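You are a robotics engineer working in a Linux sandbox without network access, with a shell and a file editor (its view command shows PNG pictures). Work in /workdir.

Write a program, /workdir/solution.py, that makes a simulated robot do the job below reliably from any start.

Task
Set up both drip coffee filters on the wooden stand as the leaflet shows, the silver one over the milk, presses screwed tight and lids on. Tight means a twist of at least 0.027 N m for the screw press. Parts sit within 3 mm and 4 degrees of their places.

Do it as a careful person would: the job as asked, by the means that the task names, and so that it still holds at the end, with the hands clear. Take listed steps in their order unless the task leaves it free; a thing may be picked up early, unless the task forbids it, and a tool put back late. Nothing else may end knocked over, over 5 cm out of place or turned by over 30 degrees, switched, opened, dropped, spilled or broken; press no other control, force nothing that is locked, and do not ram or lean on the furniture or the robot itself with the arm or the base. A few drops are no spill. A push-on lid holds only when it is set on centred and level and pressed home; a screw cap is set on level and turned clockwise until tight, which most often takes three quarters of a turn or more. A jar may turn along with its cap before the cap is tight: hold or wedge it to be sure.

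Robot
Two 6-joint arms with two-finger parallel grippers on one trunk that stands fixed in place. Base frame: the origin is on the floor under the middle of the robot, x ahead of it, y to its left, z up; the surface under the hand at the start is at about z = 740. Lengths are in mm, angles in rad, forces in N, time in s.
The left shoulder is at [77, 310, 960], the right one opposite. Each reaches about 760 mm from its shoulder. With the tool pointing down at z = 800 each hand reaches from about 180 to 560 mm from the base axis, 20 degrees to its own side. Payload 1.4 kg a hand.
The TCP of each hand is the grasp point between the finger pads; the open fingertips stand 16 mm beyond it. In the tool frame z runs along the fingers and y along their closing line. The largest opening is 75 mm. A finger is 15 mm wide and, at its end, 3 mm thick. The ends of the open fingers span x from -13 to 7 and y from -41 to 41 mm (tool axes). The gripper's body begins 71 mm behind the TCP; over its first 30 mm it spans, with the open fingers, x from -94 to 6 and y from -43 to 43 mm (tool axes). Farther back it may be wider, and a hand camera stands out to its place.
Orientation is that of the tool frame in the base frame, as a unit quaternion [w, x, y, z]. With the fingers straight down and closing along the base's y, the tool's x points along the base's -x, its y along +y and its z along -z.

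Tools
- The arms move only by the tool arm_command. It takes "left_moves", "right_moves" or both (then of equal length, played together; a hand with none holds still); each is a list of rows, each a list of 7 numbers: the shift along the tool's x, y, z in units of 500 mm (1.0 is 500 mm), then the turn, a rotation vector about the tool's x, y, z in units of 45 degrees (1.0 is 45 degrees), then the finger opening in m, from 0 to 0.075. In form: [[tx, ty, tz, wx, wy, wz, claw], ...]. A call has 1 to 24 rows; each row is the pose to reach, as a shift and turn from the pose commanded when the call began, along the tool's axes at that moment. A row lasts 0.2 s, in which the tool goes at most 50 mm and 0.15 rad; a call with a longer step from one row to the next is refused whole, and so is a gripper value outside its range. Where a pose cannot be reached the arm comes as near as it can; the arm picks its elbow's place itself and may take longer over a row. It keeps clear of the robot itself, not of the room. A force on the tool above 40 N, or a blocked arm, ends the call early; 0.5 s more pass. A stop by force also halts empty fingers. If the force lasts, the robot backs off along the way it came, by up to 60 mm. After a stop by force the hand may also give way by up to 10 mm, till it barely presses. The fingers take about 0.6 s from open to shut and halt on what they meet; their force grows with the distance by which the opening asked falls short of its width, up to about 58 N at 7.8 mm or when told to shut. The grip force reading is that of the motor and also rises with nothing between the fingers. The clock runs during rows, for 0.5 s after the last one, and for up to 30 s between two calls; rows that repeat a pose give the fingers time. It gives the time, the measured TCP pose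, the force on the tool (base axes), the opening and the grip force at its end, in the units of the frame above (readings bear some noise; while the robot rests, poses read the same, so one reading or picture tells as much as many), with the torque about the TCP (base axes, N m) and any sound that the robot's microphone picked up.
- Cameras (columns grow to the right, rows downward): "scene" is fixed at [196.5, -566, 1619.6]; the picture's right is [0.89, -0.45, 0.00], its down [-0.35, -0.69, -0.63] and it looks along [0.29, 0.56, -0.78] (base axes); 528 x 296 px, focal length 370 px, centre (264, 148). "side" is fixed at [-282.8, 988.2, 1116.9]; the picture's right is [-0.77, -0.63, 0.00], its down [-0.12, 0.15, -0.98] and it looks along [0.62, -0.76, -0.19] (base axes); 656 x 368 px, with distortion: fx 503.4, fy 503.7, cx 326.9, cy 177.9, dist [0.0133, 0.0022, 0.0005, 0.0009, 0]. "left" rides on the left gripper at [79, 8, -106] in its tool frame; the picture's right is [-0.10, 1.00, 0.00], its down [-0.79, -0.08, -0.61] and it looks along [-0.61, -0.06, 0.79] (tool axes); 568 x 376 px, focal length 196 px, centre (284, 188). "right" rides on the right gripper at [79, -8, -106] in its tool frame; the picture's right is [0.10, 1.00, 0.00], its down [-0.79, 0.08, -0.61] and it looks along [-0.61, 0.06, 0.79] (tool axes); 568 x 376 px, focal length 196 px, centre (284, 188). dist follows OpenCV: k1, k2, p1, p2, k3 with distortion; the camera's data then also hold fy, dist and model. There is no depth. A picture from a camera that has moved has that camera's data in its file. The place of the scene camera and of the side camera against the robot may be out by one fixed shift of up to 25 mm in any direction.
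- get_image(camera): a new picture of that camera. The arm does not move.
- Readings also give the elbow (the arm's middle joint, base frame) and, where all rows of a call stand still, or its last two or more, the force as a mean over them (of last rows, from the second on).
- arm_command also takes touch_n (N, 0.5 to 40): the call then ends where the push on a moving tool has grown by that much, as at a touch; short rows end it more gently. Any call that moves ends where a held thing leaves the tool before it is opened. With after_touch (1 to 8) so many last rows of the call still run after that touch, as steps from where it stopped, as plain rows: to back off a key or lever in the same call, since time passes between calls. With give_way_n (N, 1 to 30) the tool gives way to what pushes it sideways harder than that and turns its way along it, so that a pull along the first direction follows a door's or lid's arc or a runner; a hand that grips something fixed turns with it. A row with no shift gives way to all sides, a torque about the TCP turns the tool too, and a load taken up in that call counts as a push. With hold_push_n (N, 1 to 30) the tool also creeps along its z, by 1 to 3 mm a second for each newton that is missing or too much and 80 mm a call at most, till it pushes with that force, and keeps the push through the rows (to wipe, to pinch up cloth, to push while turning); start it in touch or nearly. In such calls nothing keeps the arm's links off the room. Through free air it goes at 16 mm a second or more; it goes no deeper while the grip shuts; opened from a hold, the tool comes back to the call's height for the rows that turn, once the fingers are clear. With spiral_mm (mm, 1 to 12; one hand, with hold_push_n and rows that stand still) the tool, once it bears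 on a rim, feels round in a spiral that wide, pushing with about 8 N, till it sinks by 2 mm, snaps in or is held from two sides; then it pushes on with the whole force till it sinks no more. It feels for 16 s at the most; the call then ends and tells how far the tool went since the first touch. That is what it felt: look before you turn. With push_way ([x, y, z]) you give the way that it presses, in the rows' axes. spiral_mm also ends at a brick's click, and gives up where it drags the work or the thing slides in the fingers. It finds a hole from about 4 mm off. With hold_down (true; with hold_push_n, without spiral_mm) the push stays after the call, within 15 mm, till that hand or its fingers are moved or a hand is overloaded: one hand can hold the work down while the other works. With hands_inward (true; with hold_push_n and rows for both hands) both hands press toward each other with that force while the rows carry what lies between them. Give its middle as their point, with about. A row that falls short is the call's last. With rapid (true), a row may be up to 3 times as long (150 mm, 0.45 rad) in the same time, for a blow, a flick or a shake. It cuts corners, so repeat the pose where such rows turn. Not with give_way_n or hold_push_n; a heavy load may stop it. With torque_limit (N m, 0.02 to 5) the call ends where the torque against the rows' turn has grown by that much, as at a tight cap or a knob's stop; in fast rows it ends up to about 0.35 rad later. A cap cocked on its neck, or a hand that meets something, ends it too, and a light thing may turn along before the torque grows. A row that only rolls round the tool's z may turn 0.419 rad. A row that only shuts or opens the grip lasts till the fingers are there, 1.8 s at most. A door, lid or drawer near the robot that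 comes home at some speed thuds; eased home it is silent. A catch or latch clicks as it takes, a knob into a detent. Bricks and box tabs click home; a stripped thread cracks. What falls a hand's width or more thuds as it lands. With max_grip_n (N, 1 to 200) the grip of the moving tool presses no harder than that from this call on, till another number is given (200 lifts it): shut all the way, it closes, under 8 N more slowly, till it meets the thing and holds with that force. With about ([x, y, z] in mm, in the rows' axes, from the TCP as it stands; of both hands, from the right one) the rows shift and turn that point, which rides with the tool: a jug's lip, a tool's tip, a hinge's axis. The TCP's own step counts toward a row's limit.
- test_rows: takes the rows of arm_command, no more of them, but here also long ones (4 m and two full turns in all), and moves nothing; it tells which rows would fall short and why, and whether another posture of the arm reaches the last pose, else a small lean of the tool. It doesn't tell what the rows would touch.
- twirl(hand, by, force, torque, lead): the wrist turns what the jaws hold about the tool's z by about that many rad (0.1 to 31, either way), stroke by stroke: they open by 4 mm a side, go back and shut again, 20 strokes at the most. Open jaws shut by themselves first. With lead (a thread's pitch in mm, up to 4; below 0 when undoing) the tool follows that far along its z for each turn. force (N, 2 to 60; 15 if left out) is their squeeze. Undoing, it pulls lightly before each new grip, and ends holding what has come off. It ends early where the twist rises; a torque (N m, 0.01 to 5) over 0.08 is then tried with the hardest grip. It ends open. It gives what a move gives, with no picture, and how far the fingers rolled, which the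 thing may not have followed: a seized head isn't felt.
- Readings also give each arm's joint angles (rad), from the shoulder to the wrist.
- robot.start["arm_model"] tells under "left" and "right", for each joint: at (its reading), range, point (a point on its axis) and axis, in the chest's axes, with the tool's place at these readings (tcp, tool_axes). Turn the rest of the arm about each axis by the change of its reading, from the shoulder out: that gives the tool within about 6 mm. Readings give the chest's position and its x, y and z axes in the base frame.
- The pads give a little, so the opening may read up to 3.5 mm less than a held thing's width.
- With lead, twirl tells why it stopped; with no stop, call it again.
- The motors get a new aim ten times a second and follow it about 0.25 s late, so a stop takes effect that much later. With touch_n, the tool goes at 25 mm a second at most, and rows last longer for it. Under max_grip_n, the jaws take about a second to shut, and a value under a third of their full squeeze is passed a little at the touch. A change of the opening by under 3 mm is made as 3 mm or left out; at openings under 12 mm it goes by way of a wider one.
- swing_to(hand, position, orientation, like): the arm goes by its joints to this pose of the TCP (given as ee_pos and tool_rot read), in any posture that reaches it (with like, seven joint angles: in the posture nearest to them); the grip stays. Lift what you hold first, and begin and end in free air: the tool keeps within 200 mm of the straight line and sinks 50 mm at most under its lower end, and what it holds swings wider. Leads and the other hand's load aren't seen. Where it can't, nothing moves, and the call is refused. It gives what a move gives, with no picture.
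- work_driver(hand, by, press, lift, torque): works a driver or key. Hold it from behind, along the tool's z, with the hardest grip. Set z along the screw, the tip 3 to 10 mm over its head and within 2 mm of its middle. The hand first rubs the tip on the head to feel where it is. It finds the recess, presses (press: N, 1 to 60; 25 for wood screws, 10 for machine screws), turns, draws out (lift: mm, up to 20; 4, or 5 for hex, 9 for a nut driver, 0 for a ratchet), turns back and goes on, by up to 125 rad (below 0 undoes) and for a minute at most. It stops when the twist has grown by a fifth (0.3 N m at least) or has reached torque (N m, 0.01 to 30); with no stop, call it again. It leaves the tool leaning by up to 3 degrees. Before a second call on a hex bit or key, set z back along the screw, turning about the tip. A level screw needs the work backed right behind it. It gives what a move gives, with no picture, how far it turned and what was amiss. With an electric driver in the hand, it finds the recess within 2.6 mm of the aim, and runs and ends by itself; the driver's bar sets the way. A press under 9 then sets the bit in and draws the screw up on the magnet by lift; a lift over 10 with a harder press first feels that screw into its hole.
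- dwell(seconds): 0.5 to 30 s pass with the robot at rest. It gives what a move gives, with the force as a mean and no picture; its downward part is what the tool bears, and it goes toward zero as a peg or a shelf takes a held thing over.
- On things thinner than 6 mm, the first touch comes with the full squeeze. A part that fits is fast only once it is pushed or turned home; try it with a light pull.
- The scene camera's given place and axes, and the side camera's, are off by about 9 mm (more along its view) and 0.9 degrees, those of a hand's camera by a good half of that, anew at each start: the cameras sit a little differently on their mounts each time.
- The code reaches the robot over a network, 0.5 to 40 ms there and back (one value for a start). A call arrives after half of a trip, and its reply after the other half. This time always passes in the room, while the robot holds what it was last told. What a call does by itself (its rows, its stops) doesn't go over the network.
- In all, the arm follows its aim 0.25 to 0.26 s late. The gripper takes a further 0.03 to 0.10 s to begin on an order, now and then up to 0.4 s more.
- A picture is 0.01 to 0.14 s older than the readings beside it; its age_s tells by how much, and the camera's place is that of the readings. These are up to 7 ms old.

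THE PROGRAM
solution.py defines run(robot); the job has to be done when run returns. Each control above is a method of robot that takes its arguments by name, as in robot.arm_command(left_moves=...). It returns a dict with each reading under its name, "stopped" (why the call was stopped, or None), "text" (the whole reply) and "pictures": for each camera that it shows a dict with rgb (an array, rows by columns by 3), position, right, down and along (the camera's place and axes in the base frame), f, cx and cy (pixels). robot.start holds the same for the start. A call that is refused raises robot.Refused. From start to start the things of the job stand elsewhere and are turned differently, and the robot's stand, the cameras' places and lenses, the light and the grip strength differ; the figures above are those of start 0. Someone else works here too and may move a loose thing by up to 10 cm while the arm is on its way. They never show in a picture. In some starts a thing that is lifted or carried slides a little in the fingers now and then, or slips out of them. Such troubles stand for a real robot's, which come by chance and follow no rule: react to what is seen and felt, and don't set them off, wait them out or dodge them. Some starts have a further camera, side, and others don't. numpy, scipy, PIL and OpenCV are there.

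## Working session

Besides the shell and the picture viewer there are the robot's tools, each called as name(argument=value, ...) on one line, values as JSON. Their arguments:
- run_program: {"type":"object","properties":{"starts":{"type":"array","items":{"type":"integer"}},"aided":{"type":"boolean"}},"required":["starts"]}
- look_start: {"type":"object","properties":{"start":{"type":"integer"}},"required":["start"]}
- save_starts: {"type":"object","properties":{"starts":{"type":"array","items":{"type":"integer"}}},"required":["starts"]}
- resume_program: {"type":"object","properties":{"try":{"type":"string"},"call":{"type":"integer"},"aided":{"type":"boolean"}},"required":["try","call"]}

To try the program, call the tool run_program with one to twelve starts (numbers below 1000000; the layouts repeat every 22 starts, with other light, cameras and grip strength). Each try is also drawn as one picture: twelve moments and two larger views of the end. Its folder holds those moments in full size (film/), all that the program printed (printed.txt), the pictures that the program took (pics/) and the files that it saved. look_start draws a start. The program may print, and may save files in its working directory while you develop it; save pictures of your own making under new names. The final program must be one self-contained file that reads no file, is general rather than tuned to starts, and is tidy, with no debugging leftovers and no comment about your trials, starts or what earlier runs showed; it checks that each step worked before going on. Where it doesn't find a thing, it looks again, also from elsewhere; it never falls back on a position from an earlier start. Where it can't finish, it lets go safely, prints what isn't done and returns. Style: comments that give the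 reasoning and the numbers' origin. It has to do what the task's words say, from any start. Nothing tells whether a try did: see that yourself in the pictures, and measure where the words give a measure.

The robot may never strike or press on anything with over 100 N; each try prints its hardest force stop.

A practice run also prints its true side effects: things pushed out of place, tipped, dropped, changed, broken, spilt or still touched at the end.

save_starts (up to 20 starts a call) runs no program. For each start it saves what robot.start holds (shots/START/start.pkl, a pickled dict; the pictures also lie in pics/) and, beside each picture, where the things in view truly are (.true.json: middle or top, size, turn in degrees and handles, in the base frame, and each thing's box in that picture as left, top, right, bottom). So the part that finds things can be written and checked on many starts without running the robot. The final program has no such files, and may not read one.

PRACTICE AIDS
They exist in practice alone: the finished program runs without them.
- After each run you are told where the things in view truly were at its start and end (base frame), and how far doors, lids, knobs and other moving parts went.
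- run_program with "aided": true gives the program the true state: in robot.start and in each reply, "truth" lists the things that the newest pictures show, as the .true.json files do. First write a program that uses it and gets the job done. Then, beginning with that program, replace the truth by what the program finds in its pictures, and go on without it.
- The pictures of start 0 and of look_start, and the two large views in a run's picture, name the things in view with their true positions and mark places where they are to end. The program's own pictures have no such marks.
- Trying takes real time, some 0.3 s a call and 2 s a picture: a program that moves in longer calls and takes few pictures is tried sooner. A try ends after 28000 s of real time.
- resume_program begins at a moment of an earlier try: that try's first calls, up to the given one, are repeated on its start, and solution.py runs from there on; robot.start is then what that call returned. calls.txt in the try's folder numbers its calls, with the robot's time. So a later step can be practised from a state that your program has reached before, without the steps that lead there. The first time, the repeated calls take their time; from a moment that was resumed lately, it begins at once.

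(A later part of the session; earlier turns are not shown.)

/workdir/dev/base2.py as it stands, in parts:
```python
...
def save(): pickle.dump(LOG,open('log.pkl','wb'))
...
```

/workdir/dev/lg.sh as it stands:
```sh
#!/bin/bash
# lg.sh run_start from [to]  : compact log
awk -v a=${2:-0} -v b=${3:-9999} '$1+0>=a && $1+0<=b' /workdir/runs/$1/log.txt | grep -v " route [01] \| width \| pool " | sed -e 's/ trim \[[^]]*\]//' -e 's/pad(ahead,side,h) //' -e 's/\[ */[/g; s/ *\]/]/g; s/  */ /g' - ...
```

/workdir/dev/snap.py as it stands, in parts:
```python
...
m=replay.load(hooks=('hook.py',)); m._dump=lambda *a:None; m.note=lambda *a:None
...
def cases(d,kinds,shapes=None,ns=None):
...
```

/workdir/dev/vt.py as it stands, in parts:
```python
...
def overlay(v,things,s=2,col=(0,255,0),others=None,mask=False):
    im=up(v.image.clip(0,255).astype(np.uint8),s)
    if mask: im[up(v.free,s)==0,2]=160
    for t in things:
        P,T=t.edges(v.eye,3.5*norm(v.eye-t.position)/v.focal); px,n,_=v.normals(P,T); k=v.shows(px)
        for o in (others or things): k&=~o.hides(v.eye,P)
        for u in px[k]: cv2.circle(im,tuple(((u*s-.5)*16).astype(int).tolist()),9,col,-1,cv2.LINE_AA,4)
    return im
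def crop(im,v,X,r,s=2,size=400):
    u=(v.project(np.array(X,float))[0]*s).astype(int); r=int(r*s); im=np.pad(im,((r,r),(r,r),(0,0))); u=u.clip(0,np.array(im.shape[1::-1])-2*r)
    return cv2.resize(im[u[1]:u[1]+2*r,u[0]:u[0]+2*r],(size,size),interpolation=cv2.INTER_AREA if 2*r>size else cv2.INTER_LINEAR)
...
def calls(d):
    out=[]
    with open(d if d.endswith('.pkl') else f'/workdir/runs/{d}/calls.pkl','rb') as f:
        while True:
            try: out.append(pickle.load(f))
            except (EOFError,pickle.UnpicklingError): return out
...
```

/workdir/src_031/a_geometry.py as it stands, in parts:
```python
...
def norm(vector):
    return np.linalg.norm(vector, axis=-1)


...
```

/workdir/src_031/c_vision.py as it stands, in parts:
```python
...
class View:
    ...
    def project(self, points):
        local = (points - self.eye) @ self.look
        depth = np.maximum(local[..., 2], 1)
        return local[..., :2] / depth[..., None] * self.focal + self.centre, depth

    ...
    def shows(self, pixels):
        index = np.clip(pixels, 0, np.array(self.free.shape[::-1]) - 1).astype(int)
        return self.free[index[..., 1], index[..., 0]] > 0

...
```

```bash
cd /workdir; W=140 dev/lg.sh 031_start67 100 210 | grep -v "route\|hold\|sight" | tail -22; python3 -c "
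from PIL import Image
im=Image.open('/workdir/runs/031_start67/film.png'); im.crop((0,600,1280,1000)).save('/workdir/pics/a.png')"
```

```text
109 148s seated rel [0.2 0.2 -0.3] true [-0.3 0.5 -0.] t0.1/0 a 0.68 0.70 F [-0.6 0. -0.2]
109 148s plan silver saucer [(3.8, 'left', 40), (0.2, 'right', 10), (0.1, 'left', 30)]
117 163s grasp miss [-1.5 0.1 0.4]
124 173s seat rel [2. 1.6 34.4] true [0.1 2.2 32.] t2.4/1 a 0.63 0.53 F [-0.6 -0.6 0.5]
126 175s seat rel [-1.6 -1.6 9.2] true [-2.7 -1.3 6.] t0.6/2 a 0.64 0.69 F [-0.7 0.2 -0.1]
128 177s seat rel [-1.2 -0.2 9.2] true [-2.2 0.1 7.] t0.5/1 a 0.62 0.73 F [-0.6 0.2 -1.]
130 179s seat rel [1.9 -0.2 1.5] true [0. 0. 0.] t1.3/1 a 0.61 0.72 F [0. 0.3 0.5]
130 179s felt 1.1
134 183s seated rel [0.5 -0.1 0.9] true [0. 0. 0.] t0.5/0 a 0.58 0.81 0.71 F [-0.2 -1.1 -0.8]
134 183s plan red saucer [(1.3, 'left', 25), (0.1, 'left', 10), (0.1, 'left', 30)]
140 191s grasp miss [-0.1 -1. 0.4]
148 202s DROP red saucer 16 25 [417.6 64. 894.2]
148 202s SETBACK dropped
195 267s stand 0.66
197 270s seated rel [0.7 -0. 1.] true None t1.0/None a 0.62 0.88 0.75 F [0.3 0.6 -0.2]
199 272s seated rel [1.4 -0.2 0.1] true None t4.6/None a 0.63 0.83 0.29 F [-0.8 1.3 0.4]
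199 272s askew rel [-6.2 -7.9 2.3] true None t16.7/None a 0.39 F [-0.8 1.3 0.4]
201 275s seated rel [0.8 0.3 -1.4] true None t0.9/None a 0.75 0.75 0.29 F [-0.7 0.7 -0.3]
201 275s askew rel [-3.5 9.6 3.4] true None t18.0/None a 0.35 F [-0.7 0.7 -0.3]
203 278s seated rel [1. -0.5 -1.5] true None t1.2/None a 0.68 0.67 0.27 F [-0.1 0.8 -0.1]
203 278s askew rel [-8.6 -3.5 2.7] true None t14.5/None a 0.29 F [-0.1 0.8 -0.1]
205 280s seated rel [-0.9 -0.9 0.1] true None t0.3/None a 0.62 0.59 F [-0.3 -0.4 1.3]
```

View /workdir/pics/a.png

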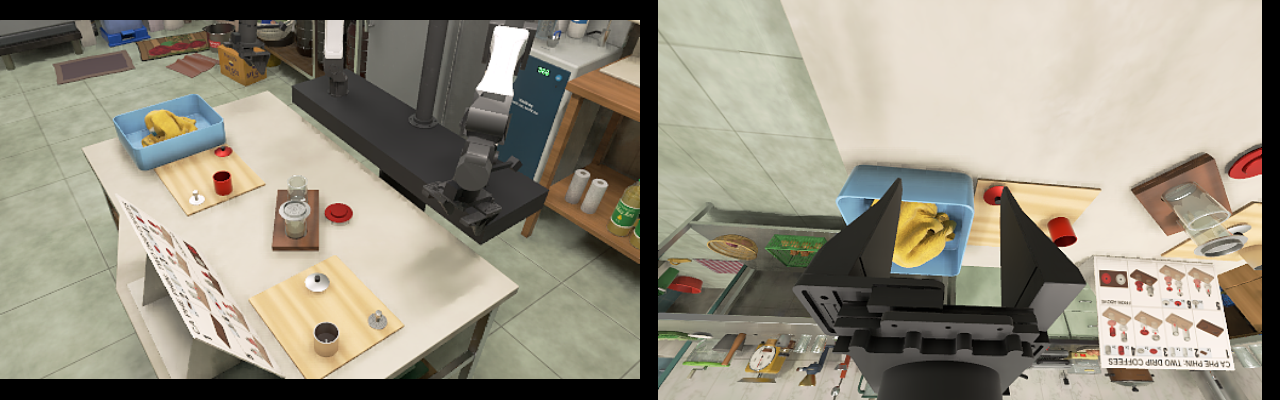

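```bash
cd /workdir; for d in runs/02[5-8]_*; do grep -H "SETBACK" $d/log.txt | head -2 | cut -c6-125; done; grep -h "LANDED" runs/031*/log.txt | cut -c1-90; grep -h " DROP" runs/031*/log.txt | awk '{print $6}' | sort | uniq -c
```

```text
025_start22/log.txt:622 1081s SETBACK the right arm was stopped: stopped in row 1 (right hand): the held thing left the 
025_start24/log.txt:111 142s SETBACK the silver filter's glass didn't go into its seat
025_start24/log.txt:751 1029s SETBACK the red filter's press isn't where it was
025_start26/log.txt:136 199s SETBACK the right arm has no way to [ 323. -226. 1013.]
025_start26/log.txt:137 201s SETBACK the right arm has no way to [ 323. -226. 1013.]
025_start30/log.txt:20 25s SETBACK the left arm can't reach [ 250.  472. 1022.]
025_start30/log.txt:21 27s SETBACK the left arm has no way to [ 250.  472. 1022.]
025_start31/log.txt:446 696s SETBACK the red filter's press isn't to be seen in its chamber
026_start32/log.txt:476 701s SETBACK the right arm can't reach [559. -50. 886.]
026_start34/log.txt:146 212s SETBACK the red filter's saucer isn't between the pads
026_start34/log.txt:217 323s SETBACK the red filter's saucer isn't where it was
026_start35/log.txt:636 1073s SETBACK the red filter's chamber isn't where it was
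026_start36/log.txt:176 255s SETBACK the red filter's press isn't where it was
026_start36/log.txt:756 1213s SETBACK the right arm was stopped: stopped in row 17 (right hand): the held thing left the
026_start37/log.txt:281 390s SETBACK the red filter's press isn't to be seen in its chamber
026_start37/log.txt:522 791s SETBACK the right arm can't reach [490. -56. 887.]
026_start38/log.txt:496 728s SETBACK the right arm can't reach [ 564. -117.  871.]
026_start38/log.txt:647 970s SETBACK the red filter's saucer wasn't found
026_start39/log.txt:708 1134s SETBACK the silver filter's press isn't to be seen in its chamber
026_start43/log.txt:55 88s SETBACK the left arm was stopped: stopped in row 6 (left hand): the held thing left the tool;
026_start43/log.txt:193 303s SETBACK the silver filter's press wasn't found
027_start41/log.txt:68 111s SETBACK the silver filter's glass isn't where it was
027_start42/log.txt:174 240s SETBACK the left arm was stopped: stopped in row 5 (left hand): the held thing left the too
027_start42/log.txt:320 451s SETBACK the silver filter's chamber wasn't found
027_start44/log.txt:64 97s SETBACK the fingers didn't come to the red filter's glass
027_start44/log.txt:129 194s SETBACK the fingers didn't come to the red filter's glass
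027_start45/log.txt:71 114s SETBACK the red filter's glass isn't where it was
027_start46/log.txt:689 941s SETBACK the red filter's press isn't where it was
027_start46/log.txt:779 1072s SETBACK the red filter's press isn't to be seen in its chamber
027_start47/log.txt:82 125s SETBACK the right arm was stopped: stopped in row 4 (right hand): the held thing left the to
027_start48/log.txt:101 160s SETBACK the right arm was stopped: stopped in row 7 (right hand): the held thing left the t
027_start48/log.txt:246 387s SETBACK the red filter's glass wasn't found
028_start52/log.txt:171 236s SETBACK the silver filter's chamber isn't where it was
028_start59/log.txt:47 87s SETBACK the red filter's glass isn't where it was
028_start59/log.txt:195 306s SETBACK the right arm was stopped: stopped in row 14 (right hand): the held thing left the 
114 176s LANDED [([653.0, -221.0, 787.0], 20)] True [ 657. -226.  788.] 19
415 677s LANDED [([348.0, -299.0, 748.0], 180)] False [450. -82. 835.] 0
600 915s LANDED [([500.0, 99.0, 753.0], 113), ([541.0, -71.0, 868.0], 0)] False [450. -27.
516 839s LANDED [([538.0, 253.0, 764.0], 0), ([485.0, -36.0, 868.0], 0)] True [524. 252. 7
792 1341s LANDED [([443.0, -133.0, 759.0], 20)] True [ 427. -135.  759.] 20
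167 258s LANDED [([498.0, 176.0, 760.0], 9)] True [498. 179. 756.] 0
618 1098s LANDED [([452.0, -232.0, 756.0], 0)] True [ 453. -232.  757.] 0
788 1399s LANDED [([567.0, -287.0, 774.0], 0)] True [ 568. -287.  774.] 0
170 233s LANDED [([450.0, 247.0, 756.0], 0)] True [465. 243. 757.] 0
497 789s LANDED [([458.0, 30.0, 841.0], 0)] False [470.  50. 836.] 0
139 224s LANDED [([549.0, 167.0, 789.0], 0)] True [543. 169. 789.] 0
300 528s LANDED [([557.0, 197.0, 756.0], 0)] True [551. 200. 757.] 0
294 435s LANDED [([430.0, 109.0, 872.0], 6)] False [414.   5. 836.] 0
268 369s LANDED [([490.0, 200.0, 784.0], 1), ([572.0, -312.0, 764.0], 0)] True [607. -14. 
930 1388s LANDED [([522.0, 468.0, 752.0], 0)] True [606. -15. 892.] 5
181 280s LANDED [([552.0, -51.0, 749.0], 0)] True [552. -53. 750.] 1
280 439s LANDED [([437.0, 154.0, 749.0], 0)] True [438. 155. 752.] 8
890 1476s LANDED [([494.0, -96.0, 752.0], 0)] True [432.  40. 892.] 6
      1 chamber
      2 glass
      3 lid
      3 press
      9 saucer
```

```bash
cd /workdir; cat dev/lying.py dev/e4.py dev/ed.py; grep -n "surveyed\|DROP" runs/031_start{60,61,64,67,63,69}/log.txt | cut -c1-45 | awk -F: '{print $1,$3}' | cut -c6- | awk '{k=$1; a[k]=a[k]" "$2($4=="DROP"?"D":"")} END{for(k in a) print k,a[k]}'
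```

```text
"""dataset of surveys with a lying part: yields (tag, J, part, views by survey round, true foot, true axis)"""
from snap import *
import re,glob,os
def lying(prefixes=('029',)):
  for d in sorted(sum([glob.glob(f'/workdir/runs/{p}*') for p in prefixes],[])):
    d=os.path.basename(d); C=vt.calls(d); ends={int(l.split()[3]):int(l.split()[4]) for l in open(f'/workdir/runs/{d}/log.txt') if ' LYING ' in l}
    for name,n,J,arm,part in cases(d,['lying']):
        if n not in ends: continue
        V=[]
        for i in range(n,ends[n]+1):
            if C[i][0]=='get_image':
                a=J.arms[C[i][1]['camera']=='right']; a.play=a.play*0; V.append(m.View(a,C[i][2]['pictures'][a.name],75))
        J.stand.loosen([4,4,0,0,0,.02]); m.fit(V,[J.stand],(4,3,2),J.parts,also=V)
        key=m.KEY[part.shape.name][part.side<0]; T=[t for c in C[n:ends[n]+1] for t in c[2].get('truth',[]) if key in t['name'] and 'size' in t]
        ax=part.axis; f=part.position
        if T: f=m.G['turn'].T@(T[-1]['centre']-m.G['true'])+m.G['mine']-ax*part.shape.height/2
        yield f'{d[-6:]}:{n}',J,part,V,f,ax
# practice only: lay parts on their sides at random, then let the program find them and stand them up
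def lay(J, part, rng):
    shape = part.shape
    takes = J.ways(part, part.position, part.axis, ALL_TILTS if part.lies else range(-65, 70, 5), 20)
    good = [w for w in takes if takes[w][0] < min(takes.values())[0] + 6]
    for _ in range(400):
        arm, tilt = good[rng.integers(len(good))]
        pl = np.array([rng.uniform(330, 680), rng.uniform(-400, 400), TABLE]); ax = LYING[rng.integers(36)]
        boards = [t for t in G['r'].all if 'board' in t['name']]
        d = [Box(t['centre'][:2], np.radians(t['yaw']), np.array(t['size'][:2]) / 2, 748).distance(to_true(pl)) for t in boards]
        if abs(min(d)) < 45 and not (min(d) < -3 and min(Box(t['centre'][:2], np.radians(t['yaw']), np.array(t['size'][:2]) / 2 - 40, 748).distance(to_true(pl)) for t in boards) < 0): continue
        if min(d) < 0: pl[2] = BOARD
        if min(d) > 0 and pl[0] > 600: continue
        f = shape.foot(pl, ax)
        if min(o.distance(f + ax * np.array([[0], [.5], [1]]) * shape.height - [0, 0, 18]).min() for o in J.obstacles(part)) < 42: continue
        if best_heading(arm, shape, planned_hold(shape, tilt), f, ax, J.obstacles(part), 20)[0] < 10: break
    else: raise Trouble('no lay')
    note('LAY', part.name, arm.name, tilt, pl, ax)
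    J.pick(arm, part, tilt, takes[arm, tilt][1]); J.set_down(arm, f, ax)
    return f, ax
def run(robot):
    robot = begin(robot); rng = np.random.default_rng(int(abs(robot.start['left_ee_pos'][0] * 1000 + robot.start['right_ee_pos'][1] * 10)))
    J = Job(robot); J.survey(); out = []
    for k in range(6):
        part = J.parts[[0, 5, 1, 4][(k + int(robot.start['left_ee_pos'][1])) % 4]]; o = [part.name[:3] + part.shape.name[0]]
        try:
            f, ax = lay(J, part, rng)
            if rng.random() < .5: f, ax = lay(J, part, rng)
            J.park(); n = robot.n; S = dump_state(J)
            _dump(('lying', n, 0, J.parts.index(part), S), SNAP); SNAP.flush()
            J.survey(); t = true_of(part, robot.all)
            o += ['found' if part.found else 'MISSED', 'd%.0f' % norm(part.position - f), 'ax%.2f' % (part.axis @ ax), 'tt%s' % (t and t['tilt'])]
            note('LYING', n, robot.n, *o, part.position, part.axis, f, ax, t)
            if not part.found or norm(part.middle - f - ax * part.shape.height / 2) > 100: part.put(f, leaning(ax)); part.found = True
            if part.axis @ ax < -.5: part.put(part.position + part.axis * part.shape.height, leaning(-part.axis))
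            for _ in range(3):
                arm, tilt, yaw, spot = J.plan(part); o.append(arm.name[0] + str(tilt))
                J.pick(arm, part, tilt, yaw)
                J.set_down(arm, *(spot or J.free_spot(part, [(arm, arm.hold)], [UP])))
                if not part.lies: break
            arm.look(); t = true_of(part); o.append('end tilt %s' % (t and t['tilt']))
        except (Trouble, robot.Refused) as e:
            o.append('TROUBLE ' + str(e)[:70]); note('SETBACK', e)
            try:
                for arm in J.arms: J.free_hand(arm)
                J.survey()
            except (Trouble, robot.Refused) as e: o.append('TWICE ' + str(e)[:60]); print(*o); break
        except Exception as e: note('FAIL', traceback.format_exc()); print(repr(e)); break
        note('RESULT', *o); print(*o)
    J.retire(); finish()
def sub(f,a,b):
    f='/workdir/src/'+f; s=open(f).read(); assert s.count(a)==1,(f,a,s.count(a)); open(f,'w').write(s.replace(a,b))
def between(f,a,b,new):
    """replace from the start of a up to (not including) b; b=None: to the end"""
    f='/workdir/src/'+f; s=open(f).read(); assert s.count(a)==1,(f,a,s.count(a)); i=s.index(a); j=len(s) if b is None else s.index(b,i+1); open(f,'w').write(s[:i]+new+s[j:])
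031_start61/log.txt  45 453D 600 744 888 1032 1176 1320 1464 1608 1752 1896 2040 2184 2328 2472
031_start69/log.txt  44 122D 181 223D 280 835D 890 954 1021 1094 1161 1225 1289 1344 1408 1472 1548 1612
031_start67/log.txt  44 148D 294 437 580 723 866 1009 1152 1295 1438 1581 1724 1867 2010 2153
031_start60/log.txt  46 60D 114 179 267D 415 558 701 844 987 1130 1273 1416 1559 1702 1845 1988
031_start64/log.txt  44 113D 170 313 351D 497 640 783 926 1069 1212 1355 1498 1641 1784 1927
031_start63/log.txt  44 107D 167 238 309 380 451 522 560D 618 687 730D 788 1114 1502 1559
```

```bash
cd /workdir; cat > dev/later.py <<'E'
"""later(run, a, b) -> J in the state of the survey that ends at call b, and that survey's rounds of views"""
from snap import *
def later(d,a,b):
    C=vt.calls(d); looks={n for _,n,*_ in vt.calls(f'/workdir/runs/{d}/snaps.pkl')}
    first=min(n for n in looks if a<n<=b)
    for name,n,J,arm,part in cases(d,['sits_right'],ns=[first]): break
    rounds=[[]]; last=None
    for i in range(a,b+1):
        if C[i][0]=='get_image' and i not in looks:
            c=C[i][1]['camera']; arm=J.arms[c=='right']; arm.play=arm.play*0
            if c=='left' and last=='right': rounds.append([])
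            rounds[-1].append(m.View(arm,C[i][2]['pictures'][c],75)); last=c
    return J,rounds
def mine(p): return m.G['turn'].T@(np.array(p,float)-m.G['true'])+m.G['mine']
E
cat > dev/t58.py <<'E'
from later import *
import cv2
rows=[]
for d,a,b,p in (('031_start60',267,415,[348,-299,748]),('031_start67',148,294,[400,85,748]),('031_start61',453,600,[500,99,753]),('031_start63',107,167,[498,176,760])):
    J,R=later(d,a,b); V=sum(R,[]); p=mine(p)
    vs=sorted([v for v in V if v.shows(v.project(p[None])[0])[0]],key=lambda v:m.norm(v.eye-p))
    print(d,[len(r) for r in R],len(vs))
    rows.append(np.hstack([vt.crop(vt.overlay(v,[],4),v,p,45,4,256) for v in [vs[i*len(vs)//7] for i in range(5)]]))
cv2.imwrite('/workdir/pics/a.png',np.vstack(rows)[...,::-1])
E
cd dev; python3 t58.py
```

```text
031_start60 [20, 20, 20] 23
031_start67 [20, 20, 20] 41
031_start61 [20, 20, 20] 53
031_start63 [20] 13
```

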